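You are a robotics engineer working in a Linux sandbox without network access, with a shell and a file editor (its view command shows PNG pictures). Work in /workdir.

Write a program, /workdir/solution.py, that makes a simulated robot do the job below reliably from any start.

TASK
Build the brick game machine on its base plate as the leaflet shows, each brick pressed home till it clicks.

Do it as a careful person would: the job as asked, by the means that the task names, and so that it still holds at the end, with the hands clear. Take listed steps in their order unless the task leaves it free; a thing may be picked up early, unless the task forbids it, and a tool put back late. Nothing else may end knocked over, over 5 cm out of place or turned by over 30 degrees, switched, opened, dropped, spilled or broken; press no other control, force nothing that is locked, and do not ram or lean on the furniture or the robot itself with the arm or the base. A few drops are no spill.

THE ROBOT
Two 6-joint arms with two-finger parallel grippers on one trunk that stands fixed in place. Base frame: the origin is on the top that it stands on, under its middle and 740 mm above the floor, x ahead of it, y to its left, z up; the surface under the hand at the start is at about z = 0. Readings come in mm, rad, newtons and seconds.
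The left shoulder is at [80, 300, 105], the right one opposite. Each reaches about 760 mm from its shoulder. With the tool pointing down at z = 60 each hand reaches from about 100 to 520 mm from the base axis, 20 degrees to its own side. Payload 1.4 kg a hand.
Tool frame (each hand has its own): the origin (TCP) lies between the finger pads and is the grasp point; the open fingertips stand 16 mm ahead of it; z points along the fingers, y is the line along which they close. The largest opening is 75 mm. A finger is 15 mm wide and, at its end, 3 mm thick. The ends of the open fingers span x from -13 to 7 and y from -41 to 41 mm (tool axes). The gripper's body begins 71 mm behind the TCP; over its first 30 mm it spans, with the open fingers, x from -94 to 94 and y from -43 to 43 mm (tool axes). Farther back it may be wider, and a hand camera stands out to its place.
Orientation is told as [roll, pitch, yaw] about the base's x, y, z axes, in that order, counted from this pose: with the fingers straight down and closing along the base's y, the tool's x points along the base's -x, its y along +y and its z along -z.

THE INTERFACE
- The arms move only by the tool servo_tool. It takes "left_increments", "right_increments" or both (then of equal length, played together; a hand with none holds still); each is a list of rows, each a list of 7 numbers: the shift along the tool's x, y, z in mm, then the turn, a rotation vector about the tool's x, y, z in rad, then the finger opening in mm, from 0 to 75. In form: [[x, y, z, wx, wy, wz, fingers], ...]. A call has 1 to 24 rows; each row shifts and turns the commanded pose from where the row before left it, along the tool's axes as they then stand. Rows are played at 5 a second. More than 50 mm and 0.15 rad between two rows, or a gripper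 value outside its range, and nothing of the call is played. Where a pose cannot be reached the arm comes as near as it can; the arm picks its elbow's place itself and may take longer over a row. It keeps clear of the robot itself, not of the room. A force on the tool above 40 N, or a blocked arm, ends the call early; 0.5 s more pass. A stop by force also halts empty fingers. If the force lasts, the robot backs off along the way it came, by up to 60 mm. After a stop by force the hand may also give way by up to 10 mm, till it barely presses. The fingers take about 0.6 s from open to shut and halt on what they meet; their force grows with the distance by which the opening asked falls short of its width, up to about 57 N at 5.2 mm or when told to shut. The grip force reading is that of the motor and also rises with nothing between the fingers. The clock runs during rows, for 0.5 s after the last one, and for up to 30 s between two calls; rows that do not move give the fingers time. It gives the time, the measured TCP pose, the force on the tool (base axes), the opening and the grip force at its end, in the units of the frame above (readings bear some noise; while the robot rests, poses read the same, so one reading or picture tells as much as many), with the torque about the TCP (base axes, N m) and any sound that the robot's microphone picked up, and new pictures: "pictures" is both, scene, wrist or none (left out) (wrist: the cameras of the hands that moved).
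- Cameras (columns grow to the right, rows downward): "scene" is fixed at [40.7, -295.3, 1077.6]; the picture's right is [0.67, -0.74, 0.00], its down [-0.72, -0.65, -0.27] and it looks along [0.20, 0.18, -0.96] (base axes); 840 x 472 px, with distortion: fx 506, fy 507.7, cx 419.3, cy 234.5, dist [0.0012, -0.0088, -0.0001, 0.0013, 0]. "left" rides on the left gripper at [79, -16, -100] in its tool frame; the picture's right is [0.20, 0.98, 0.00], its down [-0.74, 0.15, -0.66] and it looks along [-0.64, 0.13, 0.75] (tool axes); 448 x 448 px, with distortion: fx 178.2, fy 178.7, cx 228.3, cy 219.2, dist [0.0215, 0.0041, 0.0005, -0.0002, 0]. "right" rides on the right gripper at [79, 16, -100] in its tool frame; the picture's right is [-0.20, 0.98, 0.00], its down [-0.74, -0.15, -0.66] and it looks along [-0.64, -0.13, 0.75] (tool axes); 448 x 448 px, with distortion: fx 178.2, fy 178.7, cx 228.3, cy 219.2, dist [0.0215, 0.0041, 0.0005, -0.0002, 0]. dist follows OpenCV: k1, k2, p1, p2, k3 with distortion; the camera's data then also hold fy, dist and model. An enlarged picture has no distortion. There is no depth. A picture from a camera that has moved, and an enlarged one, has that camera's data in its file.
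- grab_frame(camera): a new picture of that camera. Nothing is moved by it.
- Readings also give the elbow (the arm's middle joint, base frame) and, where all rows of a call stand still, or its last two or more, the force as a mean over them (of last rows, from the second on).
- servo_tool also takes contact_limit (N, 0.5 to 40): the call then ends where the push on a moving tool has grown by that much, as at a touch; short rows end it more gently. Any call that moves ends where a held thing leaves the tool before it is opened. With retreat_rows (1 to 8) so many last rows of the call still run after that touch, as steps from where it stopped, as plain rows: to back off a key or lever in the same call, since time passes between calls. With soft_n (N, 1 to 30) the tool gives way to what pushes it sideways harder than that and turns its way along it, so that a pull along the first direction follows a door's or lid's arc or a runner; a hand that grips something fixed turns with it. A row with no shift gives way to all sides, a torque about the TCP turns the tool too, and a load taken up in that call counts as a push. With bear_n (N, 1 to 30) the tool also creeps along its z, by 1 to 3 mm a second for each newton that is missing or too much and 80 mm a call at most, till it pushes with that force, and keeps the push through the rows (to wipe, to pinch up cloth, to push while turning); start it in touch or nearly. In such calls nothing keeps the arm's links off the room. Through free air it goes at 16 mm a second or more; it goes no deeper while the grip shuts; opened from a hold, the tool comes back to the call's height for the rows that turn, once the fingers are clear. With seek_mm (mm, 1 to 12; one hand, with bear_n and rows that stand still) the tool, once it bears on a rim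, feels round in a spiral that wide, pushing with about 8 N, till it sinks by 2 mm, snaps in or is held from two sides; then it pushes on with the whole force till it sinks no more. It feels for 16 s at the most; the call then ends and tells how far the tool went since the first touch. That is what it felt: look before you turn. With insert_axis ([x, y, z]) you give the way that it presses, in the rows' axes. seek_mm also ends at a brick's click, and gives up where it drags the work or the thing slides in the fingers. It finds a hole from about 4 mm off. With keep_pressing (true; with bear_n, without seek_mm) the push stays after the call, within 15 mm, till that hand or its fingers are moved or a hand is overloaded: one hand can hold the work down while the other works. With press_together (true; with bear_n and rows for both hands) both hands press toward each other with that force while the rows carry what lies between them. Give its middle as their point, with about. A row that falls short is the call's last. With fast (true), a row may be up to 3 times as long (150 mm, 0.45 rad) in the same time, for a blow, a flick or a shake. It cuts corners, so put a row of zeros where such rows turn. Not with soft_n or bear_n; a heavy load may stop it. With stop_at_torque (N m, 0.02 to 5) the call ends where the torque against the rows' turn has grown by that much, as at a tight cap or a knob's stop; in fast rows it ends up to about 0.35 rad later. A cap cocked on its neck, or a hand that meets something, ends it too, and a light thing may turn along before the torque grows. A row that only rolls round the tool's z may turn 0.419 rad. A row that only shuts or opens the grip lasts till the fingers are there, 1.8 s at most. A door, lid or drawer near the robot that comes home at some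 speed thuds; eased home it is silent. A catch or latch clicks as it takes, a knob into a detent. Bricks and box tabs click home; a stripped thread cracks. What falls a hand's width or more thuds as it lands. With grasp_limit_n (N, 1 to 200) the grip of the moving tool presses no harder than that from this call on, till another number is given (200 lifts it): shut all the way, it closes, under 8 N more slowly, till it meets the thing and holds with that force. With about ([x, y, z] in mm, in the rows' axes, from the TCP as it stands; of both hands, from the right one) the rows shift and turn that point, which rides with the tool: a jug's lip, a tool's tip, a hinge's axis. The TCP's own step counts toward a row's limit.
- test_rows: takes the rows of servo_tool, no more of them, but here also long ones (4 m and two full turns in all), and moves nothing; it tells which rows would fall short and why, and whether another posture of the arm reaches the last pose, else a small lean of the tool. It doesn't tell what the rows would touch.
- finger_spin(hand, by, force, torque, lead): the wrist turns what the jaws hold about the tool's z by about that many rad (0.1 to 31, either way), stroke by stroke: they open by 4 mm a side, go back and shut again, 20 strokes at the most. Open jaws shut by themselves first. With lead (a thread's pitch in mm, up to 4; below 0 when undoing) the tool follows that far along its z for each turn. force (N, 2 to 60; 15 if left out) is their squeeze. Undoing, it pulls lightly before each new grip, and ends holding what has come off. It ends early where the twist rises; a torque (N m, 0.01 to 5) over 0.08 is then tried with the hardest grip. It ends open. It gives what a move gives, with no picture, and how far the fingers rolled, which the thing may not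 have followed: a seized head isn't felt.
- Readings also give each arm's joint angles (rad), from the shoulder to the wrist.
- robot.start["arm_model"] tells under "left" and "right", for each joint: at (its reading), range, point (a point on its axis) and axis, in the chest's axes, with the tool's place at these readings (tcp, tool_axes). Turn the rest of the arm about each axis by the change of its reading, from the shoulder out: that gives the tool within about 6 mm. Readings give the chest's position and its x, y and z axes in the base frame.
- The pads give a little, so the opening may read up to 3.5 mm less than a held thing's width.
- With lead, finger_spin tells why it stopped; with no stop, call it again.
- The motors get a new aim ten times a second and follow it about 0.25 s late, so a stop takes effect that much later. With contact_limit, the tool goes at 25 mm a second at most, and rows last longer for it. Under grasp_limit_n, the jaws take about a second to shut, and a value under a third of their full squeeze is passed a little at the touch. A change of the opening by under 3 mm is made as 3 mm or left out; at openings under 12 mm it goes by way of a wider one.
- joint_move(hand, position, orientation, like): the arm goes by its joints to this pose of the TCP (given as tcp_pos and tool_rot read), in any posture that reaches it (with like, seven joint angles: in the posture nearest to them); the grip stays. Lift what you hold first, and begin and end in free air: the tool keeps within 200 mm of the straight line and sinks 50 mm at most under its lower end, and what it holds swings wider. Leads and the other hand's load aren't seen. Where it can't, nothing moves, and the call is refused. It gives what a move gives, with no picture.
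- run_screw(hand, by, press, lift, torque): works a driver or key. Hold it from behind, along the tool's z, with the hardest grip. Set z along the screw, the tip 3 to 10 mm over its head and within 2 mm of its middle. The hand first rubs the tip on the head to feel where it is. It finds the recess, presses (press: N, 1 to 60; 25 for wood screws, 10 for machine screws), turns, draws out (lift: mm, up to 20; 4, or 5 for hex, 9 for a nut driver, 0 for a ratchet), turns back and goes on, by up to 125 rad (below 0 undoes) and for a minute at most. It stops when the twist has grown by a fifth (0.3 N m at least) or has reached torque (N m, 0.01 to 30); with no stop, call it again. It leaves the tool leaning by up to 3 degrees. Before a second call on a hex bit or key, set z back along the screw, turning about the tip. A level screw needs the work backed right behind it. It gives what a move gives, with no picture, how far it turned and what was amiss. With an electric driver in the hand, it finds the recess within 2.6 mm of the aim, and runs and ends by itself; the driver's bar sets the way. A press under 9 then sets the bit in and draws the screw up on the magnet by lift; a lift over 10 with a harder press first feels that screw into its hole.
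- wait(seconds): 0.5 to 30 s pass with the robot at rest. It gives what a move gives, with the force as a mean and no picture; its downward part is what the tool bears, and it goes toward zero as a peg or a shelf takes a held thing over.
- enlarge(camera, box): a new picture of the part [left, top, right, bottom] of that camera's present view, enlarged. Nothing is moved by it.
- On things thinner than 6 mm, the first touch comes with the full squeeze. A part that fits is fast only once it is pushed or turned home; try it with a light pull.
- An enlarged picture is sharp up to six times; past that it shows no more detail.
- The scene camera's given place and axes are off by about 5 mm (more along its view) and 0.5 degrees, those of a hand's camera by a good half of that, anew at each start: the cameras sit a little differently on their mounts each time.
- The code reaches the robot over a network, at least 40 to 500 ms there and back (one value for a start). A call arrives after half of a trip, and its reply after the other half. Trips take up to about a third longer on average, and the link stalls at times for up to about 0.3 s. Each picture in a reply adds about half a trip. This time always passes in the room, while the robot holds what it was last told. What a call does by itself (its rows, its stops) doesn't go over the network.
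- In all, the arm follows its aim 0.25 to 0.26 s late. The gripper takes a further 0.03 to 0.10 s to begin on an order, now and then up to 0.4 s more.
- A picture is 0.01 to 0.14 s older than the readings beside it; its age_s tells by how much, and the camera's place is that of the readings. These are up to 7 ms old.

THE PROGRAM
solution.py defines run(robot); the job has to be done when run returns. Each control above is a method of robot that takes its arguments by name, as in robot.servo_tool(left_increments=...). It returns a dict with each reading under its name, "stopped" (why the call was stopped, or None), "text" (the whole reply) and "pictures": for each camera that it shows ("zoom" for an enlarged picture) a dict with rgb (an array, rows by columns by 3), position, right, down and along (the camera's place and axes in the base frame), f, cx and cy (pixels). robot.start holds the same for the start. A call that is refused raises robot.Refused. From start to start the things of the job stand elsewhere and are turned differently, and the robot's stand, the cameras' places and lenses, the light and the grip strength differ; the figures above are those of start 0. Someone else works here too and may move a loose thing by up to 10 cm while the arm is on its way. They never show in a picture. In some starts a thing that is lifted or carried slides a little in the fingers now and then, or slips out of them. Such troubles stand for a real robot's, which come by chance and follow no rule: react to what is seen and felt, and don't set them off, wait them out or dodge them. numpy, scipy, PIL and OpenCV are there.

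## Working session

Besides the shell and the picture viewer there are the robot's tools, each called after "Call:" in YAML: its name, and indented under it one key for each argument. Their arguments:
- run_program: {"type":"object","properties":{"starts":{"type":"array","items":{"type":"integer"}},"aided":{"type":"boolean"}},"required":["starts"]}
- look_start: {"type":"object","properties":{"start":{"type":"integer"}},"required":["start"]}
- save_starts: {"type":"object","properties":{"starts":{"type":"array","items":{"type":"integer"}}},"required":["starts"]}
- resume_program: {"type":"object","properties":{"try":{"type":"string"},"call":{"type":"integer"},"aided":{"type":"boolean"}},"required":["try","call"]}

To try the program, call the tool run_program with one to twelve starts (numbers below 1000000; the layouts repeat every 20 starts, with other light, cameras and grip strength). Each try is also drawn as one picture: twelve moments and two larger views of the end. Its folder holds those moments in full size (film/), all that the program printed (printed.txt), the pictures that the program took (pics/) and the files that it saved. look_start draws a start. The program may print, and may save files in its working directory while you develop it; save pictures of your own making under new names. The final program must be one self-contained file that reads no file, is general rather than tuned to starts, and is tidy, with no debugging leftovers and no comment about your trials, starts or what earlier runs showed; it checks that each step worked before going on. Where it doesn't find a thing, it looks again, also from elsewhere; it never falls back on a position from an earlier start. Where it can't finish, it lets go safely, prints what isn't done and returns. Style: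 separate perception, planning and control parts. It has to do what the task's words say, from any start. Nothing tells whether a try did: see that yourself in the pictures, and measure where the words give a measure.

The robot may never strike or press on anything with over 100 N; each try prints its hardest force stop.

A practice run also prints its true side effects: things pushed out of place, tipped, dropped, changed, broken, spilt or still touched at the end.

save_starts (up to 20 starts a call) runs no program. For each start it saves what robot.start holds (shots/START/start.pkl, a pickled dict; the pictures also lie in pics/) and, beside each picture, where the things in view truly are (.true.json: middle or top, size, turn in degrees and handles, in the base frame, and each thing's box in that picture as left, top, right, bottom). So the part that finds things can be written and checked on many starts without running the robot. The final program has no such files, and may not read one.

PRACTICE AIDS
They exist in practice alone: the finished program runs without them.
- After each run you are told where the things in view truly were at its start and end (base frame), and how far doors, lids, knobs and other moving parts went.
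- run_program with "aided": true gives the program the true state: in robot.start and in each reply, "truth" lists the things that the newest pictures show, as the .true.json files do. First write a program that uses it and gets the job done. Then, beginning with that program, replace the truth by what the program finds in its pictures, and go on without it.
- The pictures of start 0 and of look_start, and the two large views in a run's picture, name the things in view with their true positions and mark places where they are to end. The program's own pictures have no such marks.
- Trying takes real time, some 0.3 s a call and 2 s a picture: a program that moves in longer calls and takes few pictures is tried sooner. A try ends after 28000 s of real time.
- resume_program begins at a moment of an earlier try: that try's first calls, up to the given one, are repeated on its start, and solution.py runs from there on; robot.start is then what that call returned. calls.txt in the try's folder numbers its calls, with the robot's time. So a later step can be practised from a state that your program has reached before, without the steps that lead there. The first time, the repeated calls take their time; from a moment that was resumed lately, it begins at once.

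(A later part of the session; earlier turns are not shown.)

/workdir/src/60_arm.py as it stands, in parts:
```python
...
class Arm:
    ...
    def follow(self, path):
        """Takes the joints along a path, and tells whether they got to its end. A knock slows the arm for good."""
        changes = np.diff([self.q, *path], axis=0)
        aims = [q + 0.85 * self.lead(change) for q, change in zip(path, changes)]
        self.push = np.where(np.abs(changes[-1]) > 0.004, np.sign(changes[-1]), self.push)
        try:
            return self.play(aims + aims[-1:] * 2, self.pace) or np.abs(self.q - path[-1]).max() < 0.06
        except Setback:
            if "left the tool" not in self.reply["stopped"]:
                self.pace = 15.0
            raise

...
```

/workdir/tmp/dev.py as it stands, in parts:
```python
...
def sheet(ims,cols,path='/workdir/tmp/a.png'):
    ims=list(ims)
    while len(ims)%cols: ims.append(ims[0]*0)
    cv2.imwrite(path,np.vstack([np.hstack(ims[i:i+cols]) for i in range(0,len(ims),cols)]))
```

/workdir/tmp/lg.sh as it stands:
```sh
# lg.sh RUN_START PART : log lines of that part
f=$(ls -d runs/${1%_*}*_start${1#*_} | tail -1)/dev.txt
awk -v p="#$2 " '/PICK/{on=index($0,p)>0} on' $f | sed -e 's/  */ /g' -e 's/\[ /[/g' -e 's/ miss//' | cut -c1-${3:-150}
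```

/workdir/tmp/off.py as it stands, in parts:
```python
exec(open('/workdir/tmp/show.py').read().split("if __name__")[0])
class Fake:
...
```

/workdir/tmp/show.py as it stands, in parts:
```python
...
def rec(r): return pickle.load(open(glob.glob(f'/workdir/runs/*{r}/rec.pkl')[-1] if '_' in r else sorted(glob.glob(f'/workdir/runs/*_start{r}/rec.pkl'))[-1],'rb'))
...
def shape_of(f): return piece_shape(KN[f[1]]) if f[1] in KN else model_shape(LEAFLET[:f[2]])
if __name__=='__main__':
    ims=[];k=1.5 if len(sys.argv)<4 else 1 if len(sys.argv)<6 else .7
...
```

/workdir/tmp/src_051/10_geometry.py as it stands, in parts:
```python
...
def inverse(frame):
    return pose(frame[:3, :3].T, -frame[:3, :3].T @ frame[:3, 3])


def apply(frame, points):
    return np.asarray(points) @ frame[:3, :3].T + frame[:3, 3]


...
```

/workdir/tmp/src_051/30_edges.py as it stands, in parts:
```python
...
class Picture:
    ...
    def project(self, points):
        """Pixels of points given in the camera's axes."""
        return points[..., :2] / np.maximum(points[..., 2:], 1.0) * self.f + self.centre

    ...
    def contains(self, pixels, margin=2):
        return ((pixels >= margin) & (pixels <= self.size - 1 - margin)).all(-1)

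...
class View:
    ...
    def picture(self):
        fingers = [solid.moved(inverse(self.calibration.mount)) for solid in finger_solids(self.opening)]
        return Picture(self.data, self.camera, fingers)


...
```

Call:
run_program:
  starts: [1301,1303,1304,1305,1306,1307,1308,1309,1310,1312,1317,1318]

```text
start 1301: the program ran to its end; ended at 1491 s after 1215 calls; force stops 0; side effects: none; picture: runs/070_start1301/film.png
truly, at the start (base frame, mm): grey base plate middle [390.0, -184.0, 14.0], turned 28.0 degrees; purple two-by-four brick middle [539.0, 45.0, 18.0], turned -5.0 degrees; purple two-by-four brick middle [334.0, 195.0, 12.0], turned 175.0 degrees; black two-by-two brick middle [385.0, -41.0, 21.0], turned -55.0 degrees; purple two-by-four brick middle [253.0, 147.0, 21.0], turned 60.0 degrees; purple one-by-two brick middle [273.0, -602.0, 21.0], turned -28.0 degrees; purple one-by-two brick middle [299.0, -346.0, 21.0], turned 157.0 degrees; purple two-by-four brick middle [492.0, -73.0, 21.0], turned -88.0 degrees; purple two-by-four brick middle [392.0, 82.0, 21.0], turned -73.0 degrees; purple one-by-four brick middle [102.0, -477.0, 12.0], turned -103.0 degrees; teal two-by-four sloped brick middle [369.0, -556.0, 21.0], turned -166.0 degrees; black two-by-four building plate middle [357.0, -430.0, 14.0], turned 54.0 degrees; red round brick middle [255.0, -269.0, 21.0], turned 122.0 degrees; white one-by-two building plate middle [162.0, 82.0, 5.0], turned -43.0 degrees; teal two-by-four brick middle [385.0, -291.0, 21.0], turned 172.0 degrees; yellow two-by-four brick middle [433.0, -489.0, 21.0], turned 63.0 degrees
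truly, at the end (base frame, mm): grey base plate middle [384.0, -182.0, 14.0], turned 29.0 degrees; purple two-by-four brick middle [392.0, -196.0, 66.0], turned 29.0 degrees; purple two-by-four brick middle [377.0, -168.0, 66.0], turned 29.0 degrees; black two-by-two brick middle [370.0, -189.0, 46.0], turned -62.0 degrees; purple two-by-four brick middle [398.0, -174.0, 27.0], turned -61.0 degrees; purple one-by-two brick middle [382.0, -211.0, 46.0], turned -151.0 degrees; purple one-by-two brick middle [359.0, -168.0, 46.0], turned 28.0 degrees; purple two-by-four brick middle [370.0, -189.0, 27.0], turned -62.0 degrees; purple two-by-four brick middle [398.0, -174.0, 46.0], turned 119.0 degrees; purple one-by-four brick middle [405.0, -170.0, 85.0], turned 119.0 degrees; teal two-by-four sloped brick middle [384.0, -182.0, 85.0], turned -151.0 degrees; black two-by-four building plate middle [356.0, -197.0, 78.0], turned 118.0 degrees; red round brick middle [338.0, -180.0, 91.0], turned 66.0 degrees; white one-by-two building plate middle [357.0, -215.0, 85.0], turned -61.0 degrees; teal two-by-four brick middle [398.0, -174.0, 104.0], turned -61.0 degrees; purple one-by-four brick middle [406.0, -170.0, 123.0], turned 119.0 degrees
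built 17 t 1491 cpu 160

start 1303: the program ran to its end; ended at 1582 s after 1223 calls; force stops 0; side effects: none; picture: runs/070_start1303/film.png
truly, at the start (base frame, mm): grey base plate middle [350.0, -5.0, 14.0], turned -88.0 degrees; purple two-by-four brick middle [339.0, 236.0, 21.0], turned 172.0 degrees; purple two-by-four brick middle [227.0, 385.0, 17.0], turned 90.0 degrees; black two-by-two brick middle [289.0, 382.0, 21.0], turned 41.0 degrees; purple two-by-four brick middle [408.0, 120.0, 21.0], turned -87.0 degrees; purple one-by-two brick middle [263.0, -259.0, 21.0], turned -163.0 degrees; purple one-by-two brick middle [191.0, 2.0, 12.0], turned -19.0 degrees; purple two-by-four brick middle [462.0, 34.0, 21.0], turned -89.0 degrees; purple two-by-four brick middle [536.0, 321.0, 21.0], turned -127.0 degrees; purple one-by-four brick middle [252.0, -371.0, 21.0], turned -110.0 degrees; teal two-by-four sloped brick middle [478.0, -283.0, 21.0], turned 144.0 degrees; black two-by-four building plate middle [399.0, -180.0, 14.0], turned 173.0 degrees; red round brick middle [268.0, 81.0, 21.0], turned 113.0 degrees; white one-by-two building plate middle [228.0, 269.0, 11.0], turned 159.0 degrees; teal two-by-four brick middle [396.0, -124.0, 21.0], turned 173.0 degrees; purple one-by-four brick middle [188.0, 148.0, 12.0], turned -109.0 degrees
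truly, at the end (base frame, mm): grey base plate middle [352.0, -3.0, 14.0], turned -88.0 degrees; purple two-by-four brick middle [368.0, -3.0, 27.0], turned 92.0 degrees; purple two-by-four brick middle [353.0, -19.0, 66.0], turned -178.0 degrees; black two-by-two brick middle [336.0, -4.0, 46.0], turned 2.0 degrees; purple two-by-four brick middle [336.0, -4.0, 27.0], turned -88.0 degrees; purple one-by-two brick middle [337.0, -28.0, 46.0], turned 2.0 degrees; purple one-by-two brick middle [335.0, 20.0, 46.0], turned 2.0 degrees; purple two-by-four brick middle [351.0, 13.0, 66.0], turned 2.0 degrees; purple two-by-four brick middle [368.0, -3.0, 46.0], turned 92.0 degrees; purple one-by-four brick middle [376.0, -3.0, 123.0], turned 92.0 degrees; teal two-by-four sloped brick middle [352.0, -3.0, 85.0], turned -178.0 degrees; black two-by-four building plate middle [320.0, -5.0, 78.0], turned 92.0 degrees; red round brick middle [311.0, 19.0, 91.0], turned -174.0 degrees; white one-by-two building plate middle [313.0, -21.0, 85.0], turned 92.0 degrees; teal two-by-four brick middle [368.0, -3.0, 104.0], turned -88.0 degrees; purple one-by-four brick middle [376.0, -2.0, 85.0], turned -88.0 degrees
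built 17 t 1582 cpu 164

start 1304: the program ran to its end; ended at 1744 s after 1388 calls; force stops 0; side effects: none; picture: runs/070_start1304/film.png
truly, at the start (base frame, mm): grey base plate middle [381.0, -220.0, 14.0], turned -79.0 degrees; purple two-by-four brick middle [344.0, 196.0, 17.0], turned -180.0 degrees; purple two-by-four brick middle [508.0, 108.0, 21.0], turned -21.0 degrees; black two-by-two brick middle [340.0, 131.0, 21.0], turned 77.0 degrees; purple two-by-four brick middle [457.0, 201.0, 18.0], turned 73.0 degrees; purple one-by-two brick middle [94.0, -429.0, 12.0], turned 9.0 degrees; purple one-by-two brick middle [135.0, -310.0, 12.0], turned 59.0 degrees; purple two-by-four brick middle [489.0, -247.0, 21.0], turned -84.0 degrees; purple two-by-four brick middle [363.0, -84.0, 21.0], turned 48.0 degrees; purple one-by-four brick middle [151.0, -543.0, 12.0], turned 91.0 degrees; teal two-by-four sloped brick middle [418.0, -545.0, 21.0], turned -175.0 degrees; black two-by-four building plate middle [383.0, -462.0, 14.0], turned 125.0 degrees; red round brick middle [113.0, -54.0, 12.0], turned 41.0 degrees; white one-by-two building plate middle [154.0, -9.0, 5.0], turned -173.0 degrees; teal two-by-four brick middle [359.0, -343.0, 21.0], turned 89.0 degrees; yellow two-by-four brick middle [347.0, -557.0, 21.0], turned -9.0 degrees
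truly, at the end (base frame, mm): grey base plate middle [391.0, -210.0, 14.0], turned -78.0 degrees; purple two-by-four brick middle [387.0, -195.0, 66.0], turned -168.0 degrees; purple two-by-four brick middle [406.0, -207.0, 46.0], turned -78.0 degrees; black two-by-two brick middle [375.0, -214.0, 46.0], turned 12.0 degrees; purple two-by-four brick middle [394.0, -226.0, 66.0], turned 12.0 degrees; purple one-by-two brick middle [380.0, -237.0, 46.0], turned 12.0 degrees; purple one-by-two brick middle [370.0, -190.0, 46.0], turned -168.0 degrees; purple two-by-four brick middle [375.0, -214.0, 27.0], turned -78.0 degrees; purple two-by-four brick middle [406.0, -207.0, 27.0], turned 102.0 degrees; purple one-by-four brick middle [414.0, -205.0, 85.0], turned 102.0 degrees; teal two-by-four sloped brick middle [391.0, -210.0, 85.0], turned -168.0 degrees; black two-by-four building plate middle [359.0, -217.0, 78.0], turned 102.0 degrees; red round brick middle [346.0, -196.0, 91.0], turned -43.0 degrees; white one-by-two building plate middle [355.0, -235.0, 85.0], turned 103.0 degrees; teal two-by-four brick middle [406.0, -207.0, 104.0], turned 102.0 degrees; purple one-by-four brick middle [414.0, -205.0, 123.0], turned -78.0 degrees
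built 17 t 1744 cpu 210

start 1305: the program ran to its end; ended at 2221 s after 1478 calls; force stops 1, the hardest at 40 N; side effects: none; picture: runs/070_start1305/film.png
truly, at the start (base frame, mm): grey base plate middle [318.0, 129.0, 14.0], turned -75.0 degrees; purple two-by-four brick middle [338.0, 477.0, 21.0], turned -67.0 degrees; purple two-by-four brick middle [346.0, 247.0, 21.0], turned -149.0 degrees; black two-by-two brick middle [490.0, 382.0, 16.0], turned 90.0 degrees; purple two-by-four brick middle [335.0, 378.0, 21.0], turned 37.0 degrees; purple one-by-two brick middle [90.0, -126.0, 12.0], turned -175.0 degrees; purple one-by-two brick middle [98.0, -48.0, 12.0], turned -1.0 degrees; purple two-by-four brick middle [454.0, 214.0, 21.0], turned -125.0 degrees; purple two-by-four brick middle [239.0, 484.0, 21.0], turned 179.0 degrees; purple one-by-four brick middle [241.0, -182.0, 21.0], turned -68.0 degrees; teal two-by-four sloped brick middle [343.0, -267.0, 21.0], turned -124.0 degrees; black two-by-four building plate middle [336.0, -65.0, 14.0], turned -88.0 degrees; red round brick middle [140.0, 156.0, 12.0], turned -12.0 degrees; teal two-by-four brick middle [312.0, -177.0, 21.0], turned -119.0 degrees; purple one-by-four brick middle [187.0, 130.0, 21.0], turned -105.0 degrees; yellow two-by-four brick middle [401.0, -161.0, 21.0], turned 159.0 degrees
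truly, at the end (base frame, mm): grey base plate middle [328.0, 133.0, 14.0], turned -74.0 degrees; purple two-by-four brick middle [343.0, 138.0, 27.0], turned 106.0 degrees; purple two-by-four brick middle [312.0, 129.0, 27.0], turned -74.0 degrees; black two-by-two brick middle [312.0, 129.0, 46.0], turned 106.0 degrees; purple two-by-four brick middle [323.0, 149.0, 66.0], turned 16.0 degrees; purple one-by-two brick middle [306.0, 152.0, 46.0], turned 15.0 degrees; purple two-by-four brick middle [332.0, 118.0, 66.0], turned -164.0 degrees; purple two-by-four brick middle [343.0, 138.0, 46.0], turned 106.0 degrees; purple one-by-four brick middle [351.0, 140.0, 123.0], turned -74.0 degrees; teal two-by-four sloped brick middle [328.0, 133.0, 85.0], turned -164.0 degrees; black two-by-four building plate middle [297.0, 125.0, 78.0], turned -74.0 degrees; red round brick middle [283.0, 146.0, 91.0], turned -63.0 degrees; white one-by-two building plate middle [293.0, 107.0, 85.0], turned -74.0 degrees; teal two-by-four brick middle [343.0, 137.0, 104.0], turned -74.0 degrees; purple one-by-four brick middle [351.0, 140.0, 85.0], turned -74.0 degrees; yellow two-by-four brick middle [328.0, 133.0, 123.0], turned -74.0 degrees
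built 17 t 2220 cpu 173

start 1306: the program ran to its end; ended at 1761 s after 1331 calls; force stops 0; side effects: none; picture: runs/070_start1306/film.png
truly, at the start (base frame, mm): grey base plate middle [271.0, -157.0, 14.0], turned -178.0 degrees; purple two-by-four brick middle [481.0, 171.0, 19.0], turned -112.0 degrees; purple two-by-four brick middle [341.0, 217.0, 21.0], turned -137.0 degrees; black two-by-two brick middle [292.0, -36.0, 21.0], turned -127.0 degrees; purple two-by-four brick middle [392.0, 293.0, 17.0], turned 1.0 degrees; purple one-by-two brick middle [137.0, -86.0, 12.0], turned -26.0 degrees; purple two-by-four brick middle [403.0, -129.0, 21.0], turned 18.0 degrees; purple two-by-four brick middle [272.0, 98.0, 21.0], turned 92.0 degrees; purple one-by-four brick middle [177.0, -417.0, 21.0], turned 120.0 degrees; teal two-by-four sloped brick middle [286.0, -373.0, 21.0], turned 27.0 degrees; black two-by-four building plate middle [345.0, -301.0, 14.0], turned -169.0 degrees; red round brick middle [161.0, -235.0, 8.0], turned -92.0 degrees; white one-by-two building plate middle [196.0, 225.0, 14.0], turned 168.0 degrees; teal two-by-four brick middle [271.0, -271.0, 21.0], turned 93.0 degrees; purple one-by-four brick middle [81.0, 146.0, 12.0], turned -159.0 degrees; yellow two-by-four brick middle [370.0, -373.0, 21.0], turned 47.0 degrees
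truly, at the end (base frame, mm): grey base plate middle [274.0, -153.0, 14.0], turned 179.0 degrees; purple two-by-four brick middle [274.0, -169.0, 66.0], turned 179.0 degrees; purple two-by-four brick middle [290.0, -153.0, 46.0], turned 89.0 degrees; purple two-by-four brick middle [275.0, -137.0, 66.0], turned 179.0 degrees; purple two-by-four brick middle [290.0, -153.0, 27.0], turned 89.0 degrees; purple one-by-four brick middle [298.0, -153.0, 85.0], turned -91.0 degrees; teal two-by-four sloped brick middle [274.0, -153.0, 85.0], turned 179.0 degrees; black two-by-four building plate middle [242.0, -152.0, 78.0], turned -91.0 degrees; red round brick middle [235.0, -128.0, 91.0], turned 44.0 degrees; white one-by-two building plate middle [234.0, -168.0, 85.0], turned -91.0 degrees; teal two-by-four brick middle [290.0, -153.0, 104.0], turned -91.0 degrees; purple one-by-four brick middle [298.0, -153.0, 123.0], turned -91.0 degrees; yellow two-by-four brick middle [274.0, -153.0, 123.0], turned 89.0 degrees; purple two-by-four building plate middle [290.0, -153.0, 136.0], turned -91.0 degrees; beige project board middle [324.0, -121.0, 5.0], turned -90.0 degrees
built 17 t 1761 cpu 208

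start 1307: the program ran to its end; ended at 1492 s after 1145 calls; force stops 0; side effects: none; picture: runs/070_start1307/film.png
truly, at the start (base frame, mm): grey base plate middle [383.0, 57.0, 14.0], turned -72.0 degrees; purple two-by-four brick middle [446.0, 385.0, 21.0], turned 73.0 degrees; purple two-by-four brick middle [336.0, 501.0, 16.0], turned 178.0 degrees; black two-by-two brick middle [375.0, 184.0, 21.0], turned 111.0 degrees; purple two-by-four brick middle [482.0, 464.0, 21.0], turned 151.0 degrees; purple one-by-two brick middle [258.0, -248.0, 21.0], turned 93.0 degrees; purple one-by-two brick middle [132.0, 6.0, 12.0], turned -158.0 degrees; purple two-by-four brick middle [474.0, 280.0, 21.0], turned 66.0 degrees; purple two-by-four brick middle [351.0, 297.0, 21.0], turned -132.0 degrees; purple one-by-four brick middle [111.0, -152.0, 12.0], turned -98.0 degrees; teal two-by-four sloped brick middle [445.0, -173.0, 21.0], turned -172.0 degrees; black two-by-four building plate middle [378.0, -66.0, 14.0], turned -89.0 degrees; red round brick middle [227.0, 112.0, 21.0], turned 77.0 degrees; white one-by-two building plate middle [245.0, 34.0, 14.0], turned -85.0 degrees; teal two-by-four brick middle [314.0, -65.0, 21.0], turned 92.0 degrees; purple one-by-four brick middle [233.0, 160.0, 21.0], turned 166.0 degrees
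truly, at the end (base frame, mm): grey base plate middle [380.0, 70.0, 14.0], turned -70.0 degrees; purple two-by-four brick middle [365.0, 64.0, 27.0], turned 110.0 degrees; purple two-by-four brick middle [385.0, 55.0, 66.0], turned 20.0 degrees; black two-by-two brick middle [365.0, 64.0, 46.0], turned 110.0 degrees; purple two-by-four brick middle [374.0, 85.0, 66.0], turned -160.0 degrees; purple one-by-two brick middle [356.0, 87.0, 46.0], turned -160.0 degrees; purple two-by-four brick middle [395.0, 75.0, 46.0], turned -70.0 degrees; purple two-by-four brick middle [395.0, 75.0, 27.0], turned 110.0 degrees; purple one-by-four brick middle [402.0, 78.0, 123.0], turned -70.0 degrees; teal two-by-four sloped brick middle [380.0, 70.0, 85.0], turned -160.0 degrees; black two-by-four building plate middle [350.0, 59.0, 78.0], turned -70.0 degrees; red round brick middle [334.0, 78.0, 91.0], turned 163.0 degrees; white one-by-two building plate middle [348.0, 41.0, 85.0], turned -70.0 degrees; teal two-by-four brick middle [395.0, 75.0, 104.0], turned 110.0 degrees; purple one-by-four brick middle [402.0, 78.0, 85.0], turned 110.0 degrees; yellow two-by-four brick middle [380.0, 70.0, 123.0], turned 110.0 degrees
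built 17 t 1492 cpu 145

start 1308: the program ran to its end; ended at 1791 s after 1359 calls; force stops 1, the hardest at 40 N; side effects: none; picture: runs/070_start1308/film.png
truly, at the start (base frame, mm): grey base plate middle [319.0, -134.0, 14.0], turned -124.0 degrees; purple two-by-four brick middle [472.0, 128.0, 21.0], turned 3.0 degrees; purple two-by-four brick middle [321.0, 280.0, 21.0], turned 137.0 degrees; black two-by-two brick middle [324.0, 108.0, 21.0], turned 136.0 degrees; purple two-by-four brick middle [388.0, 52.0, 21.0], turned -176.0 degrees; purple one-by-two brick middle [177.0, -350.0, 12.0], turned -33.0 degrees; purple one-by-two brick middle [250.0, -280.0, 21.0], turned -78.0 degrees; purple two-by-four brick middle [443.0, -38.0, 21.0], turned -151.0 degrees; purple two-by-four brick middle [213.0, 286.0, 16.0], turned 83.0 degrees; teal two-by-four sloped brick middle [314.0, -345.0, 21.0], turned 173.0 degrees; black two-by-four building plate middle [380.0, -431.0, 14.0], turned 173.0 degrees; red round brick middle [211.0, -101.0, 12.0], turned -55.0 degrees; white one-by-two building plate middle [187.0, -256.0, 5.0], turned -3.0 degrees; teal two-by-four brick middle [321.0, -266.0, 21.0], turned 93.0 degrees; purple one-by-four brick middle [216.0, 213.0, 19.0], turned 41.0 degrees; yellow two-by-four brick middle [471.0, -402.0, 21.0], turned -114.0 degrees
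truly, at the end (base frame, mm): grey base plate middle [325.0, -136.0, 14.0], turned -125.0 degrees; purple two-by-four brick middle [338.0, -145.0, 46.0], turned 55.0 degrees; purple two-by-four brick middle [334.0, -123.0, 66.0], turned 145.0 degrees; black two-by-two brick middle [312.0, -127.0, 46.0], turned 55.0 degrees; purple two-by-four brick middle [312.0, -127.0, 27.0], turned 55.0 degrees; purple two-by-four brick middle [316.0, -149.0, 66.0], turned -35.0 degrees; purple one-by-four brick middle [344.0, -150.0, 85.0], turned -125.0 degrees; teal two-by-four sloped brick middle [325.0, -136.0, 85.0], turned 145.0 degrees; black two-by-four building plate middle [298.0, -118.0, 78.0], turned -125.0 degrees; red round brick middle [306.0, -94.0, 91.0], turned 44.0 degrees; white one-by-two building plate middle [283.0, -127.0, 85.0], turned -125.0 degrees; teal two-by-four brick middle [338.0, -145.0, 104.0], turned -125.0 degrees; purple one-by-four brick middle [344.0, -150.0, 123.0], turned -125.0 degrees; yellow two-by-four brick middle [325.0, -136.0, 123.0], turned -125.0 degrees; purple two-by-four building plate middle [338.0, -145.0, 136.0], turned -125.0 degrees; beige project board middle [375.0, -115.0, 5.0], turned -90.0 degrees
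built 17 t 1791 cpu 196

start 1309: the program ran to its end; ended at 2503 s after 1980 calls; force stops 0; side effects: none; picture: runs/070_start1309/film.png
truly, at the start (base frame, mm): grey base plate middle [362.0, -28.0, 14.0], turned 39.0 degrees; purple two-by-four brick middle [371.0, 323.0, 21.0], turned 16.0 degrees; purple two-by-four brick middle [473.0, 171.0, 21.0], turned 75.0 degrees; black two-by-two brick middle [367.0, 101.0, 21.0], turned -92.0 degrees; purple two-by-four brick middle [523.0, 305.0, 21.0], turned 62.0 degrees; purple one-by-two brick middle [243.0, -346.0, 21.0], turned -141.0 degrees; purple one-by-two brick middle [191.0, -85.0, 12.0], turned -126.0 degrees; purple two-by-four brick middle [513.0, -108.0, 21.0], turned -97.0 degrees; purple two-by-four brick middle [326.0, 210.0, 21.0], turned 168.0 degrees; purple one-by-four brick middle [207.0, -430.0, 17.0], turned 130.0 degrees; teal two-by-four sloped brick middle [410.0, -349.0, 21.0], turned -46.0 degrees; black two-by-four building plate middle [406.0, -166.0, 14.0], turned 74.0 degrees; red round brick middle [135.0, 144.0, 12.0], turned -172.0 degrees; white one-by-two building plate middle [138.0, -135.0, 5.0], turned -75.0 degrees; teal two-by-four brick middle [318.0, -173.0, 21.0], turned 155.0 degrees; purple one-by-four brick middle [179.0, 106.0, 12.0], turned -170.0 degrees
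truly, at the end (base frame, mm): grey base plate middle [357.0, -48.0, 14.0], turned 35.0 degrees; purple two-by-four brick middle [366.0, -61.0, 27.0], turned 35.0 degrees; purple two-by-four brick middle [344.0, -57.0, 66.0], turned -55.0 degrees; black two-by-two brick middle [348.0, -35.0, 46.0], turned 125.0 degrees; purple two-by-four brick middle [370.0, -38.0, 66.0], turned -55.0 degrees; purple one-by-two brick middle [328.0, -48.0, 46.0], turned 125.0 degrees; purple two-by-four brick middle [366.0, -61.0, 46.0], turned -145.0 degrees; purple two-by-four brick middle [348.0, -35.0, 27.0], turned -145.0 degrees; purple one-by-four brick middle [371.0, -67.0, 123.0], turned 35.0 degrees; teal two-by-four sloped brick middle [357.0, -48.0, 85.0], turned 125.0 degrees; black two-by-four building plate middle [339.0, -21.0, 78.0], turned 35.0 degrees; red round brick middle [353.0, -1.0, 91.0], turned -155.0 degrees; white one-by-two building plate middle [321.0, -24.0, 85.0], turned -145.0 degrees; teal two-by-four brick middle [366.0, -61.0, 104.0], turned -145.0 degrees; purple one-by-four brick middle [371.0, -67.0, 85.0], turned -145.0 degrees; yellow two-by-four brick middle [357.0, -48.0, 123.0], turned 35.0 degrees
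built 17 t 2503 cpu 289

start 1310: the program ran to its end; ended at 1605 s after 1248 calls; force stops 0; side effects: none; picture: runs/070_start1310/film.png
truly, at the start (base frame, mm): grey base plate middle [349.0, -151.0, 14.0], turned -106.0 degrees; purple two-by-four brick middle [539.0, 191.0, 18.0], turned -43.0 degrees; purple two-by-four brick middle [314.0, 91.0, 21.0], turned 52.0 degrees; black two-by-two brick middle [269.0, 275.0, 21.0], turned -37.0 degrees; purple two-by-four brick middle [503.0, 275.0, 21.0], turned -19.0 degrees; purple one-by-two brick middle [215.0, -193.0, 18.0], turned 144.0 degrees; purple two-by-four brick middle [446.0, -5.0, 21.0], turned -127.0 degrees; purple two-by-four brick middle [407.0, 293.0, 19.0], turned 96.0 degrees; purple one-by-four brick middle [211.0, -354.0, 18.0], turned -162.0 degrees; teal two-by-four sloped brick middle [312.0, -401.0, 21.0], turned -177.0 degrees; black two-by-four building plate middle [443.0, -359.0, 14.0], turned -84.0 degrees; red round brick middle [197.0, 86.0, 12.0], turned 88.0 degrees; white one-by-two building plate middle [102.0, 147.0, 5.0], turned -172.0 degrees; teal two-by-four brick middle [365.0, -52.0, 21.0], turned -165.0 degrees; purple one-by-four brick middle [145.0, 44.0, 12.0], turned 134.0 degrees; yellow two-by-four brick middle [375.0, -398.0, 21.0], turned 96.0 degrees
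truly, at the end (base frame, mm): grey base plate middle [352.0, -160.0, 14.0], turned -105.0 degrees; purple two-by-four brick middle [348.0, -176.0, 66.0], turned -15.0 degrees; purple two-by-four brick middle [367.0, -164.0, 27.0], turned 75.0 degrees; black two-by-two brick middle [336.0, -156.0, 46.0], turned -15.0 degrees; purple two-by-four brick middle [367.0, -164.0, 46.0], turned -105.0 degrees; purple one-by-two brick middle [342.0, -133.0, 46.0], turned 165.0 degrees; purple one-by-two brick middle [330.0, -180.0, 46.0], turned -15.0 degrees; purple two-by-four brick middle [336.0, -156.0, 27.0], turned -105.0 degrees; purple two-by-four brick middle [356.0, -145.0, 66.0], turned -15.0 degrees; purple one-by-four brick middle [375.0, -167.0, 123.0], turned -105.0 degrees; teal two-by-four sloped brick middle [352.0, -160.0, 85.0], turned 165.0 degrees; black two-by-four building plate middle [321.0, -152.0, 78.0], turned -105.0 degrees; red round brick middle [319.0, -127.0, 91.0], turned -14.0 degrees; white one-by-two building plate middle [309.0, -166.0, 85.0], turned 75.0 degrees; teal two-by-four brick middle [367.0, -165.0, 104.0], turned -105.0 degrees; purple one-by-four brick middle [375.0, -167.0, 85.0], turned 75.0 degrees
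built 17 t 1605 cpu 184

start 1312: the program ran to its end; ended at 1443 s after 1189 calls; force stops 0; side effects: none; picture: runs/070_start1312/film.png
truly, at the start (base frame, mm): grey base plate middle [336.0, -84.0, 14.0], turned 91.0 degrees; purple two-by-four brick middle [383.0, 24.0, 21.0], turned -68.0 degrees; purple two-by-four brick middle [371.0, 117.0, 21.0], turned 85.0 degrees; black two-by-two brick middle [385.0, -165.0, 21.0], turned -162.0 degrees; purple two-by-four brick middle [459.0, 239.0, 21.0], turned -48.0 degrees; purple one-by-two brick middle [243.0, -485.0, 21.0], turned -126.0 degrees; purple one-by-two brick middle [232.0, -82.0, 21.0], turned 88.0 degrees; purple two-by-four brick middle [458.0, -121.0, 21.0], turned -173.0 degrees; purple two-by-four brick middle [322.0, 104.0, 21.0], turned 92.0 degrees; purple one-by-four brick middle [146.0, -349.0, 12.0], turned -105.0 degrees; teal two-by-four sloped brick middle [396.0, -444.0, 21.0], turned 95.0 degrees; black two-by-four building plate middle [472.0, -405.0, 14.0], turned -63.0 degrees; red round brick middle [144.0, 189.0, 12.0], turned 52.0 degrees; white one-by-two building plate middle [237.0, -131.0, 14.0], turned -157.0 degrees; teal two-by-four brick middle [321.0, -266.0, 21.0], turned 93.0 degrees; purple one-by-four brick middle [124.0, 78.0, 12.0], turned 135.0 degrees
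truly, at the end (base frame, mm): grey base plate middle [343.0, -78.0, 14.0], turned 89.0 degrees; purple two-by-four brick middle [327.0, -78.0, 27.0], turned -91.0 degrees; purple two-by-four brick middle [344.0, -62.0, 66.0], turned 179.0 degrees; purple two-by-four brick middle [359.0, -79.0, 27.0], turned -91.0 degrees; purple one-by-two brick middle [327.0, -102.0, 46.0], turned -1.0 degrees; purple two-by-four brick middle [359.0, -79.0, 46.0], turned -91.0 degrees; purple two-by-four brick middle [343.0, -94.0, 66.0], turned 179.0 degrees; purple one-by-four brick middle [367.0, -79.0, 123.0], turned -91.0 degrees; teal two-by-four sloped brick middle [343.0, -78.0, 85.0], turned 179.0 degrees; black two-by-four building plate middle [311.0, -78.0, 78.0], turned -91.0 degrees; red round brick middle [304.0, -53.0, 91.0], turned -106.0 degrees; white one-by-two building plate middle [303.0, -93.0, 85.0], turned 89.0 degrees; teal two-by-four brick middle [359.0, -78.0, 104.0], turned 89.0 degrees; purple one-by-four brick middle [367.0, -79.0, 85.0], turned 89.0 degrees; yellow two-by-four brick middle [343.0, -78.0, 123.0], turned -91.0 degrees; purple two-by-four building plate middle [359.0, -78.0, 136.0], turned -91.0 degrees
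built 17 t 1442 cpu 154

start 1317: the program ran to its end; ended at 3500 s after 2471 calls; force stops 0; side effects: none; picture: runs/070_start1317/film.png
truly, at the start (base frame, mm): grey base plate middle [371.0, -239.0, 14.0], turned 160.0 degrees; purple two-by-four brick middle [338.0, 85.0, 21.0], turned -150.0 degrees; purple two-by-four brick middle [451.0, 192.0, 19.0], turned -65.0 degrees; black two-by-two brick middle [314.0, -114.0, 21.0], turned -57.0 degrees; purple two-by-four brick middle [516.0, 83.0, 21.0], turned 101.0 degrees; purple one-by-two brick middle [309.0, -589.0, 21.0], turned 92.0 degrees; purple one-by-two brick middle [277.0, -394.0, 21.0], turned -106.0 degrees; purple two-by-four brick middle [498.0, -55.0, 21.0], turned 77.0 degrees; purple two-by-four brick middle [260.0, 212.0, 17.0], turned -45.0 degrees; purple one-by-four brick middle [119.0, -494.0, 12.0], turned 75.0 degrees; teal two-by-four sloped brick middle [459.0, -472.0, 21.0], turned 173.0 degrees; black two-by-four building plate middle [336.0, -373.0, 14.0], turned 73.0 degrees; red round brick middle [209.0, 122.0, 8.0], turned 90.0 degrees; teal two-by-four brick middle [404.0, -59.0, 21.0], turned -3.0 degrees; purple one-by-four brick middle [209.0, 34.0, 18.0], turned 138.0 degrees; yellow two-by-four brick middle [388.0, -541.0, 21.0], turned -140.0 degrees
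truly, at the end (base frame, mm): 
3494 Giving up: too many tries have failed
built 12 t 3500 cpu 444

start 1318: the program ran to its end; ended at 1889 s after 1278 calls; force stops 0; side effects: none; picture: runs/070_start1318/film.png
truly, at the start (base frame, mm): grey base plate middle [272.0, -10.0, 14.0], turned 105.0 degrees; purple two-by-four brick middle [268.0, 194.0, 21.0], turned 41.0 degrees; purple two-by-four brick middle [423.0, 291.0, 21.0], turned -172.0 degrees; black two-by-two brick middle [348.0, 171.0, 21.0], turned 120.0 degrees; purple two-by-four brick middle [341.0, 287.0, 21.0], turned 113.0 degrees; purple one-by-two brick middle [250.0, -364.0, 21.0], turned -106.0 degrees; purple one-by-two brick middle [61.0, -126.0, 12.0], turned -17.0 degrees; purple two-by-four brick middle [431.0, 169.0, 21.0], turned -170.0 degrees; purple two-by-four brick middle [313.0, 376.0, 20.0], turned -69.0 degrees; purple one-by-four brick middle [184.0, -303.0, 21.0], turned 110.0 degrees; teal two-by-four sloped brick middle [312.0, -354.0, 21.0], turned 139.0 degrees; black two-by-four building plate middle [435.0, -291.0, 14.0], turned -22.0 degrees; teal two-by-four brick middle [277.0, -189.0, 21.0], turned -50.0 degrees; purple one-by-four brick middle [189.0, 137.0, 21.0], turned 83.0 degrees; yellow two-by-four brick middle [356.0, -200.0, 21.0], turned -38.0 degrees; purple two-by-four building plate middle [217.0, 351.0, 14.0], turned 50.0 degrees
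truly, at the end (base frame, mm): grey base plate middle [273.0, -3.0, 14.0], turned 107.0 degrees; purple two-by-four brick middle [289.0, 2.0, 46.0], turned -73.0 degrees; purple two-by-four brick middle [269.0, 12.0, 66.0], turned -163.0 degrees; black two-by-two brick middle [258.0, -8.0, 46.0], turned 107.0 degrees; purple two-by-four brick middle [289.0, 2.0, 27.0], turned 107.0 degrees; purple one-by-two brick middle [251.0, 15.0, 46.0], turned 17.0 degrees; purple one-by-two brick middle [265.0, -31.0, 46.0], turned 17.0 degrees; purple two-by-four brick middle [258.0, -8.0, 27.0], turned -73.0 degrees; purple two-by-four brick middle [278.0, -18.0, 66.0], turned -163.0 degrees; black two-by-four building plate middle [243.0, -13.0, 78.0], turned 107.0 degrees; red round brick middle [228.0, 8.0, 91.0], turned -32.0 degrees; white one-by-two building plate middle [240.0, -30.0, 85.0], turned -73.0 degrees; yellow two-by-four brick middle [273.0, -3.0, 123.0], turned -73.0 degrees; purple two-by-four building plate middle [289.0, 2.0, 136.0], turned -73.0 degrees; beige project board middle [325.0, -29.0, 5.0], turned -90.0 degrees
built 17 t 1889 cpu 167
```

```bash
cd /workdir; S='s/  */ /g; s/\[ /[/g; s/ miss//; s/PRINT //; s/Setback: //; s/ studs False//; s/ skew 0.00//; s/red round brick/red/'; sh tmp/lg.sh 070_1317 13 200 | grep -v "found\|allows" | sed -e "$S" | cut -c1-140 | head -70
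```

```text
[1332 c1079 v267] PICK #13 red [211. 128. 11.] y-88 t86 s0.80 right own 24 cost 11.9 facing 4 pitch 0.70 [150. -40. 0.]
[1336 c1081 v268] the red does not lie as it was seen before
[1336 c1081 v268] PICK #13 red [213. 126. 13.] y89 t92 s0.86 left own 116 cost 14.8 facing 12 pitch -1.05 [150. -40. 0.]
[1399 c1120 v274] the fingers did not come into line with the red
[1404 c1124 v274] PICK #13 red [212. 125. 10.] y90 t93 s0.86 right own 106 cost 18.3 facing 12 pitch -1.22 skew 0.18 [290. 100. 9.]
[1456 c1152 v279] grasp err [2.73 1.03 -1.18 -0.08 -0.05 -0.26] pulses 15 s0.62
[1460 c1156 v280] held 14.6 0.61 [1.59 -3.27 1.75 -1.18 -10.63 0.52]
[1475 c1168 v281] PICK #13 red [289. 96. 27.] y10 t1 s0.68 right own 78 cost 1.6 facing 3 pitch -0.15 None
[1480 c1170 v282] look_around
[1499 c1177 v284] the red does not lie as it was seen before
[1499 c1177 v284] PICK #13 red [285. 94. 24.] y-2 t0 s0.69 right own 77 cost 1.7 facing 5 pitch -0.15 None
[1511 c1182 v285] look_around
[1530 c1189 v287] the red does not lie as it was seen before
[1530 c1189 v287] PICK #13 red [285. 94. 26.] y1 t1 s0.71 right own 86 cost 1.7 facing 2 pitch -0.15 None
[1542 c1194 v288] look_around
[1561 c1201 v290] the red does not lie as it was seen before
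[1561 c1201 v290] PICK #13 red [285. 93. 25.] y0 t1 s0.71 right own 78 cost 1.7 facing 6 pitch -0.15 None
[1573 c1206 v291] look_around
[1593 c1213 v293] the red does not lie as it was seen before
[1593 c1213 v293] PICK #13 red [285. 93. 26.] y1 t1 s0.70 right own 90 cost 1.7 facing 1 pitch -0.15 None
[1605 c1218 v294] look_around
[1624 c1225 v296] the red does not lie as it was seen before
[1624 c1225 v296] PICK #13 red [285. 94. 25.] y-1 t0 s0.70 right own 93 cost 1.7 facing 0 pitch -0.15 None
[1641 c1237 v299] grasp err [-0.94 -0.69 0.37 0.25 0.02 0.74] pulses 1 s0.61
[1645 c1241 v300] held 14.6 0.58 [-0.88 0.19 0.21 0.41 -0.08 -0. ]
[1648 c1243 v301] appro 24.0 [-0.01 -3.81 31.12 -0.76 0.46 -0.95] 0.61 0.74 F [4.8 2.5 2.3] W [349.5 -202.6 79.5] [-0.2 -0.5] d0.0
[1655 c1250 v302] land 0 [1.77 0.9 8.72 0.83 -0.72 -0.15] 0.53 0.64 F [-5.6 -1.6 2.6] W [349.9 -203.8 79.5] [0. -0.2] d0.0
[1657 c1252 v303] land 0 [1.74 0.92 8.78 0.67 -0.7 -1.27] 0.55 0.66 F [0.4 0.7 2. ] W [349.9 -204.1 79.6] [-0. -0.2] d-0.0
[1658 c1254 v304] land 0 [1.82 0.9 8.71 0.82 -0.67 -1.3 ] 0.54 0.65 F [0.2 0.9 2.8] W [350. -204.6 79.6] [-0. -0.1] d0.1
[1659 c1256 v305] land 0 [1.77 1.11 8.66 -0.25 -0.51 0.19] 0.56 0.66 F [1.2 1.7 4.4] W [350.3 -204.9 79.7] [-0.1 -0.2] d0.1
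[1660 c1258 v306] land 0 [1.79 0.98 8.64 -0.29 -0.71 0.09] 0.54 0.65 F [0.9 1. 3.8] W [350.4 -204.8 79.8] [-0.1 -0.1] d-0.0
[1662 c1260 v307] land 0 [1.77 0.96 8.66 -0.03 -0.74 -0.08] 0.55 0.64 F [-1.3 -0.1 1.8] W [350.4 -204.9 79.8] [-0.1 -0.1] d-0.1
[1663 c1262 v308] land 0 [1.72 0.88 8.69 0.17 -0.7 0.1 ] 0.55 0.62 F [0.3 0.6 3.6] W [350.4 -204.9 79.8] [-0. -0.1] d0.0
[1664 c1264 v309] land 0 [1.67 0.91 8.68 0.19 -0.63 1.18] 0.56 0.63 F [0.3 0.6 3.4] W [350.5 -204.8 79.8] [-0.1 -0.1] d-0.0
[1666 c1266 v310] land 0 [1.63 0.89 8.67 0.12 -0.64 2.32] 0.53 0.63 F [-0.9 0.3 4.7] W [350.3 -204.8 79.5] [-0. -0.2] d0.1
[1667 c1268 v311] land 0 [1.58 0.93 8.65 0.13 -0.63 3.36] 0.50 0.63 F [-2.2 0.2 1.7] W [350.1 -204.7 79.6] [-0.1 -0.2] d-0.0
[1668 c1270 v312] land 0 [1.48 0.33 8.7 0.28 -0.76 3.24] 0.50 0.62 F [-2.7 -1.1 0.4] W [350.3 -205.1 79.5] [0. -0.2] d-0.1
[1670 c1272 v313] land 0 [1.52 -0.07 8.72 0.2 -0.88 4.05] 0.54 0.62 F [-0.7 -0.7 1.6] W [350.3 -204.9 79.5] [-0. -0.2] d0.0
[1674 c1276 v314] land 0 [1.53 0.04 8.65 0.49 -0.47 4.06] 0.56 0.62 F [-2.5 0. 4.3] W [350.2 -204.9 79.5] [-0.1 -0.3] d0.1
[1675 c1278 v315] land 0 [1.53 -0.02 11.2 0.03 -0.98 4.11] 0.54 0.60 F [4.2 2.5 -0.1] W [350.4 -204.9 79.6] [-0.1 -0.2] d-0.0
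[1677 c1279 v315] HEARD pop | ['nudge', '<lambda>']
[1677 c1280 v316] land 0 [1.85 -0.41 8.54 0.3 -1.03 4.15] 0.55 0.54 F [-1.5 0.1 2.2] W [350. -205. 79.2] [0. 0.3] d0.0
[1678 c1282 v317] land 0 [1.8 -0.37 8.56 0.46 -0.96 4.13] 0.55 0.51 F [-1. -0.1 4.1] W [349.8 -204.6 79.2] [-0.1 0.2] d-0.0
[1679 c1284 v318] land 0 [1.93 -0.48 8.43 0.31 -1.03 4.12] 0.54 0.52 F [0.5 1.3 4. ] W [349.7 -204.7 79.3] [-0. 0.2] d0.1
[1681 c1286 v319] land 0 [1.78 -0.37 8.6 0.47 -1.03 4.11] 0.55 0.52 F [-0.1 1.1 4.1] W [349.9 -204.7 79.3] [-0.1 0.2] d-0.0
[1682 c1288 v320] land 0 [1.81 -0.41 8.54 0.35 -1.06 4.04] 0.56 0.53 F [-0.7 0.3 3.1] W [349.9 -204.7 79.4] [-0.1 0.2] d0.0
[1683 c1290 v321] land 0 [1.97 -0.45 8.35 0.38 -1.1 3.99] 0.54 0.52 F [-0.5 0.1 2.7] W [349.7 -204.7 79.4] [-0.1 0.2] d0.0
[1685 c1292 v322] land 0 [1.88 -0.42 8.49 0.23 -1.34 3.89] 0.54 0.51 F [0.9 0.3 3.3] W [349.7 -204.9 79.2] [0. 0.2] d0.0
[1686 c1294 v323] land 0 [1.86 -0.4 8.43 0.34 -1.25 3.83] 0.54 0.53 F [-1.5 0.7 1.4] W [349.7 -204.8 79.3] [0. 0.2] d0.0
[1687 c1296 v324] land 0 [2.01 -0.47 8.18 0.18 -1.27 3.7 ] 0.53 0.51 F [-0.2 -0.8 0.6] W [349.4 -204.4 79.6] [0. 0.3] d0.1
[1689 c1298 v325] land 0 [-0.87 0.4 8.23 0.89 -0.54 3.34] 0.54 0.53 F [-0.4 0.1 0. ] W [349.5 -204.3 79.5] [0. 0.3] d0.1
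[1690 c1300 v326] land 0 [2.73 0.5 8.31 -0.62 -1.13 4.03] 0.54 0.53 F [1.5 1.5 0.9] W [349.6 -204.8 79.5] [-0. 0.3] d-0.1
[1694 c1304 v327] land 0 [2.72 0.54 8.16 -0.53 -0.87 4.02] 0.56 0.53 F [-3.7 0.1 3.6] W [349.8 -204.7 79.7] [-0.1 0.3] d0.0
[1696 c1308 v329] obser 0 [2.44 0.73 11.09 -1.06 -1.52 4.3 ] 0.59 0.66 F [4.6 1.3 -1.8] W [350.1 -204.6 79.9] [-0.2 -0. ] d0.0
[1696 c1308 v329] land 0 [2.44 0.73 11.09 -1.06 -1.52 4.3 ] 0.59 0.66 F [4.6 1.3 -1.8] W [350.1 -204.6 79.9] [-0.2 -0. ] d0.0
[1698 c1311 v331] obser 0 [-1.3 -1.86 8.44 0. -0.22 -1.18] 0.58 0.59 F [-0.3 -0.5 1.1] W [349.4 -203.6 79.2] [-0.1 0.1] d-0.0
[1698 c1311 v331] land 0 [-1.3 -1.86 8.44 0. -0.22 -1.18] 0.58 0.59 F [-0.3 -0.5 1.1] W [349.4 -203.6 79.2] [-0.1 0.1] d-0.0
[1700 c1314 v333] obser 0 [-1.23 -1.52 8.45 0.35 -0.09 -1.75] 0.58 0.59 F [0.8 0.4 3. ] W [349.6 -203.4 79.1] [-0.2 0.1] d0.0
[1700 c1314 v333] land 0 [-1.23 -1.52 8.45 0.35 -0.09 -1.75] 0.58 0.59 F [0.8 0.4 3. ] W [349.6 -203.4 79.1] [-0.2 0.1] d0.0
[1702 c1317 v335] obser 0 [-1.25 -1.48 8.43 0.05 -0.06 -1.71] 0.59 0.60 F [-1.3 -2.5 2.7] W [349.5 -203.1 79. ] [-0.1 0.1] d0.1
[1702 c1317 v335] land 0 [-1.25 -1.48 8.43 0.05 -0.06 -1.71] 0.59 0.60 F [-1.3 -2.5 2.7] W [349.5 -203.1 79. ] [-0.1 0.1] d0.1
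[1704 c1320 v337] obser 0 [-1.12 -1.33 8.46 0.42 -0.1 -3.25] 0.58 0.59 F [1.1 0. 2.9] W [349.6 -203.7 79.1] [-0.2 0.2] d-0.0
[1704 c1320 v337] land 0 [-1.12 -1.33 8.46 0.42 -0.1 -3.25] 0.58 0.59 F [1.1 0. 2.9] W [349.6 -203.7 79.1] [-0.2 0.2] d-0.0
[1706 c1323 v339] obser 0 [-1.08 -1.34 8.37 -1.03 -0.37 -2.67] 0.53 0.59 F [1.2 1.2 3.9] W [349.9 -204.1 79.2] [-0.2 0.1] d-0.1
[1706 c1323 v339] land 0 [-1.08 -1.34 8.37 -1.03 -0.37 -2.67] 0.53 0.59 F [1.2 1.2 3.9] W [349.9 -204.1 79.2] [-0.2 0.1] d-0.1
[1707 c1326 v341] obser 0 [-1.11 -1.41 8.35 -0.31 -0.17 -3.03] 0.60 0.59 F [-0.7 0.3 4. ] W [349.8 -203.9 78.9] [-0.2 0.1] d-0.2
[1707 c1326 v341] land 0 [-1.11 -1.41 8.35 -0.31 -0.17 -3.03] 0.60 0.59 F [-0.7 0.3 4. ] W [349.8 -203.9 78.9] [-0.2 0.1] d-0.2
[1709 c1329 v343] obser 0 [-1.16 -1.36 8.38 -0.18 -0.16 -3.03] 0.59 0.59 F [1. 0.8 3.6] W [349.8 -204.1 78.9] [-0.2 0.1] d-0.1
[1709 c1329 v343] land 0 [-1.16 -1.36 8.38 -0.18 -0.16 -3.03] 0.59 0.59 F [1. 0.8 3.6] W [349.8 -204.1 78.9] [-0.2 0.1] d-0.1
[1711 c1332 v345] obser 0 [-1.18 -1.37 8.37 -0.25 -0.2 -3.06] 0.59 0.58 F [0.9 1.7 3. ] W [349.9 -204.2 78.9] [-0.2 0. ] d-0.1
```

```bash
cd /workdir; cat > tmp/v.py <<'EOF'
exec(open('/workdir/tmp/show.py').read().split("if __name__")[0])
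R=rec(sys.argv[1]);c=np.array(eval(sys.argv[2]),float) if sys.argv[2]!='-' else None;ims=[]
for i in map(int,sys.argv[3:]):
    p=picture(R['views'][i]);im=p.rgb[...,::-1]
    if c is not None:
        x=apply(inverse(p.frame),c);u=p.project(x[None])[0];r=int(32*p.f/x[2])
        if p.contains(u[None])[0]: im=cv2.getRectSubPix(np.ascontiguousarray(im),(2*r,2*r),tuple(map(float,u)))
    im=cv2.resize(im,(260,260),interpolation=cv2.INTER_CUBIC);cv2.putText(im,str(i),(3,14),0,.5,(255,0,0),1);ims.append(im)
sheet(ims,4)
EOF
python3 tmp/v.py 070_start1317 "[285,94,21]" 281 282 283 284 285 297 300 302; grep -A0 "found" runs/070_start1317/dev.txt | awk -F'v' '{split($2,a,"]"); if(a[1]>=281&&a[1]<=297)print}' | grep -o "v[0-9]*\]\|red round brick[^']*" | tr '\n' ' '; grep -n "RED_ROUND\|round" src/20_kit.py src/30_edges.py src/37_track.py src/36_calibrate.py | grep -v "around\|np.round\|ground"
```

```text
v281] red round brick [289.  96.  27.] y10 t1 s0.68 v282] red round brick [286.  94.  28.] y-6 t2 s0.54 v283] v284] red round brick [285.  94.  24.] y-2 t0 s0.69 v285] red round brick [288.  95.  27.] y2 t0 s0.59 v286] red round brick [286.  93.  21.] y-0 t0 s0.59 v287] red round brick [285.  94.  26.] y1 t1 s0.71 v288] red round brick [288.  94.  27.] y11 t0 s0.59 v289] v290] red round brick [285.  93.  25.] y0 t1 s0.71 v291] red round brick [287.  94.  26.] y1 t0 s0.57 v292] v293] red round brick [285.  93.  26.] y1 t1 s0.70 v294] red round brick [287.  93.  27.] y4 t1 s0.60 v295] red round brick [286.  93.  21.] y-1 t0 s0.64 v296] red round brick [285.  94.  25.] y-1 t0 s0.70 v297] red round brick [288.  94.  27.] y1 t1 s0.61 src/20_kit.py:38:        elif form == "round":
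src/20_kit.py:59:RED_ROUND = Kind("red round brick", "red", 1, 1, BRICK_HEIGHT, "round")
src/20_kit.py:93:    leaflet_part(8, RED_ROUND, (1, 1), (0, 0), 3, 1),
src/30_edges.py:151:            count = max(1, round(norm(span) / 2.2))
src/30_edges.py:262:            owner, offset, sureness = self._crossings(index, pixels, normals, round(3 * widths[0]))
src/37_track.py:27:    return frame @ turn(Z * (angle - wrap(angle, 2 * np.pi / kind.symmetry) * (kind.form != "round")))
```

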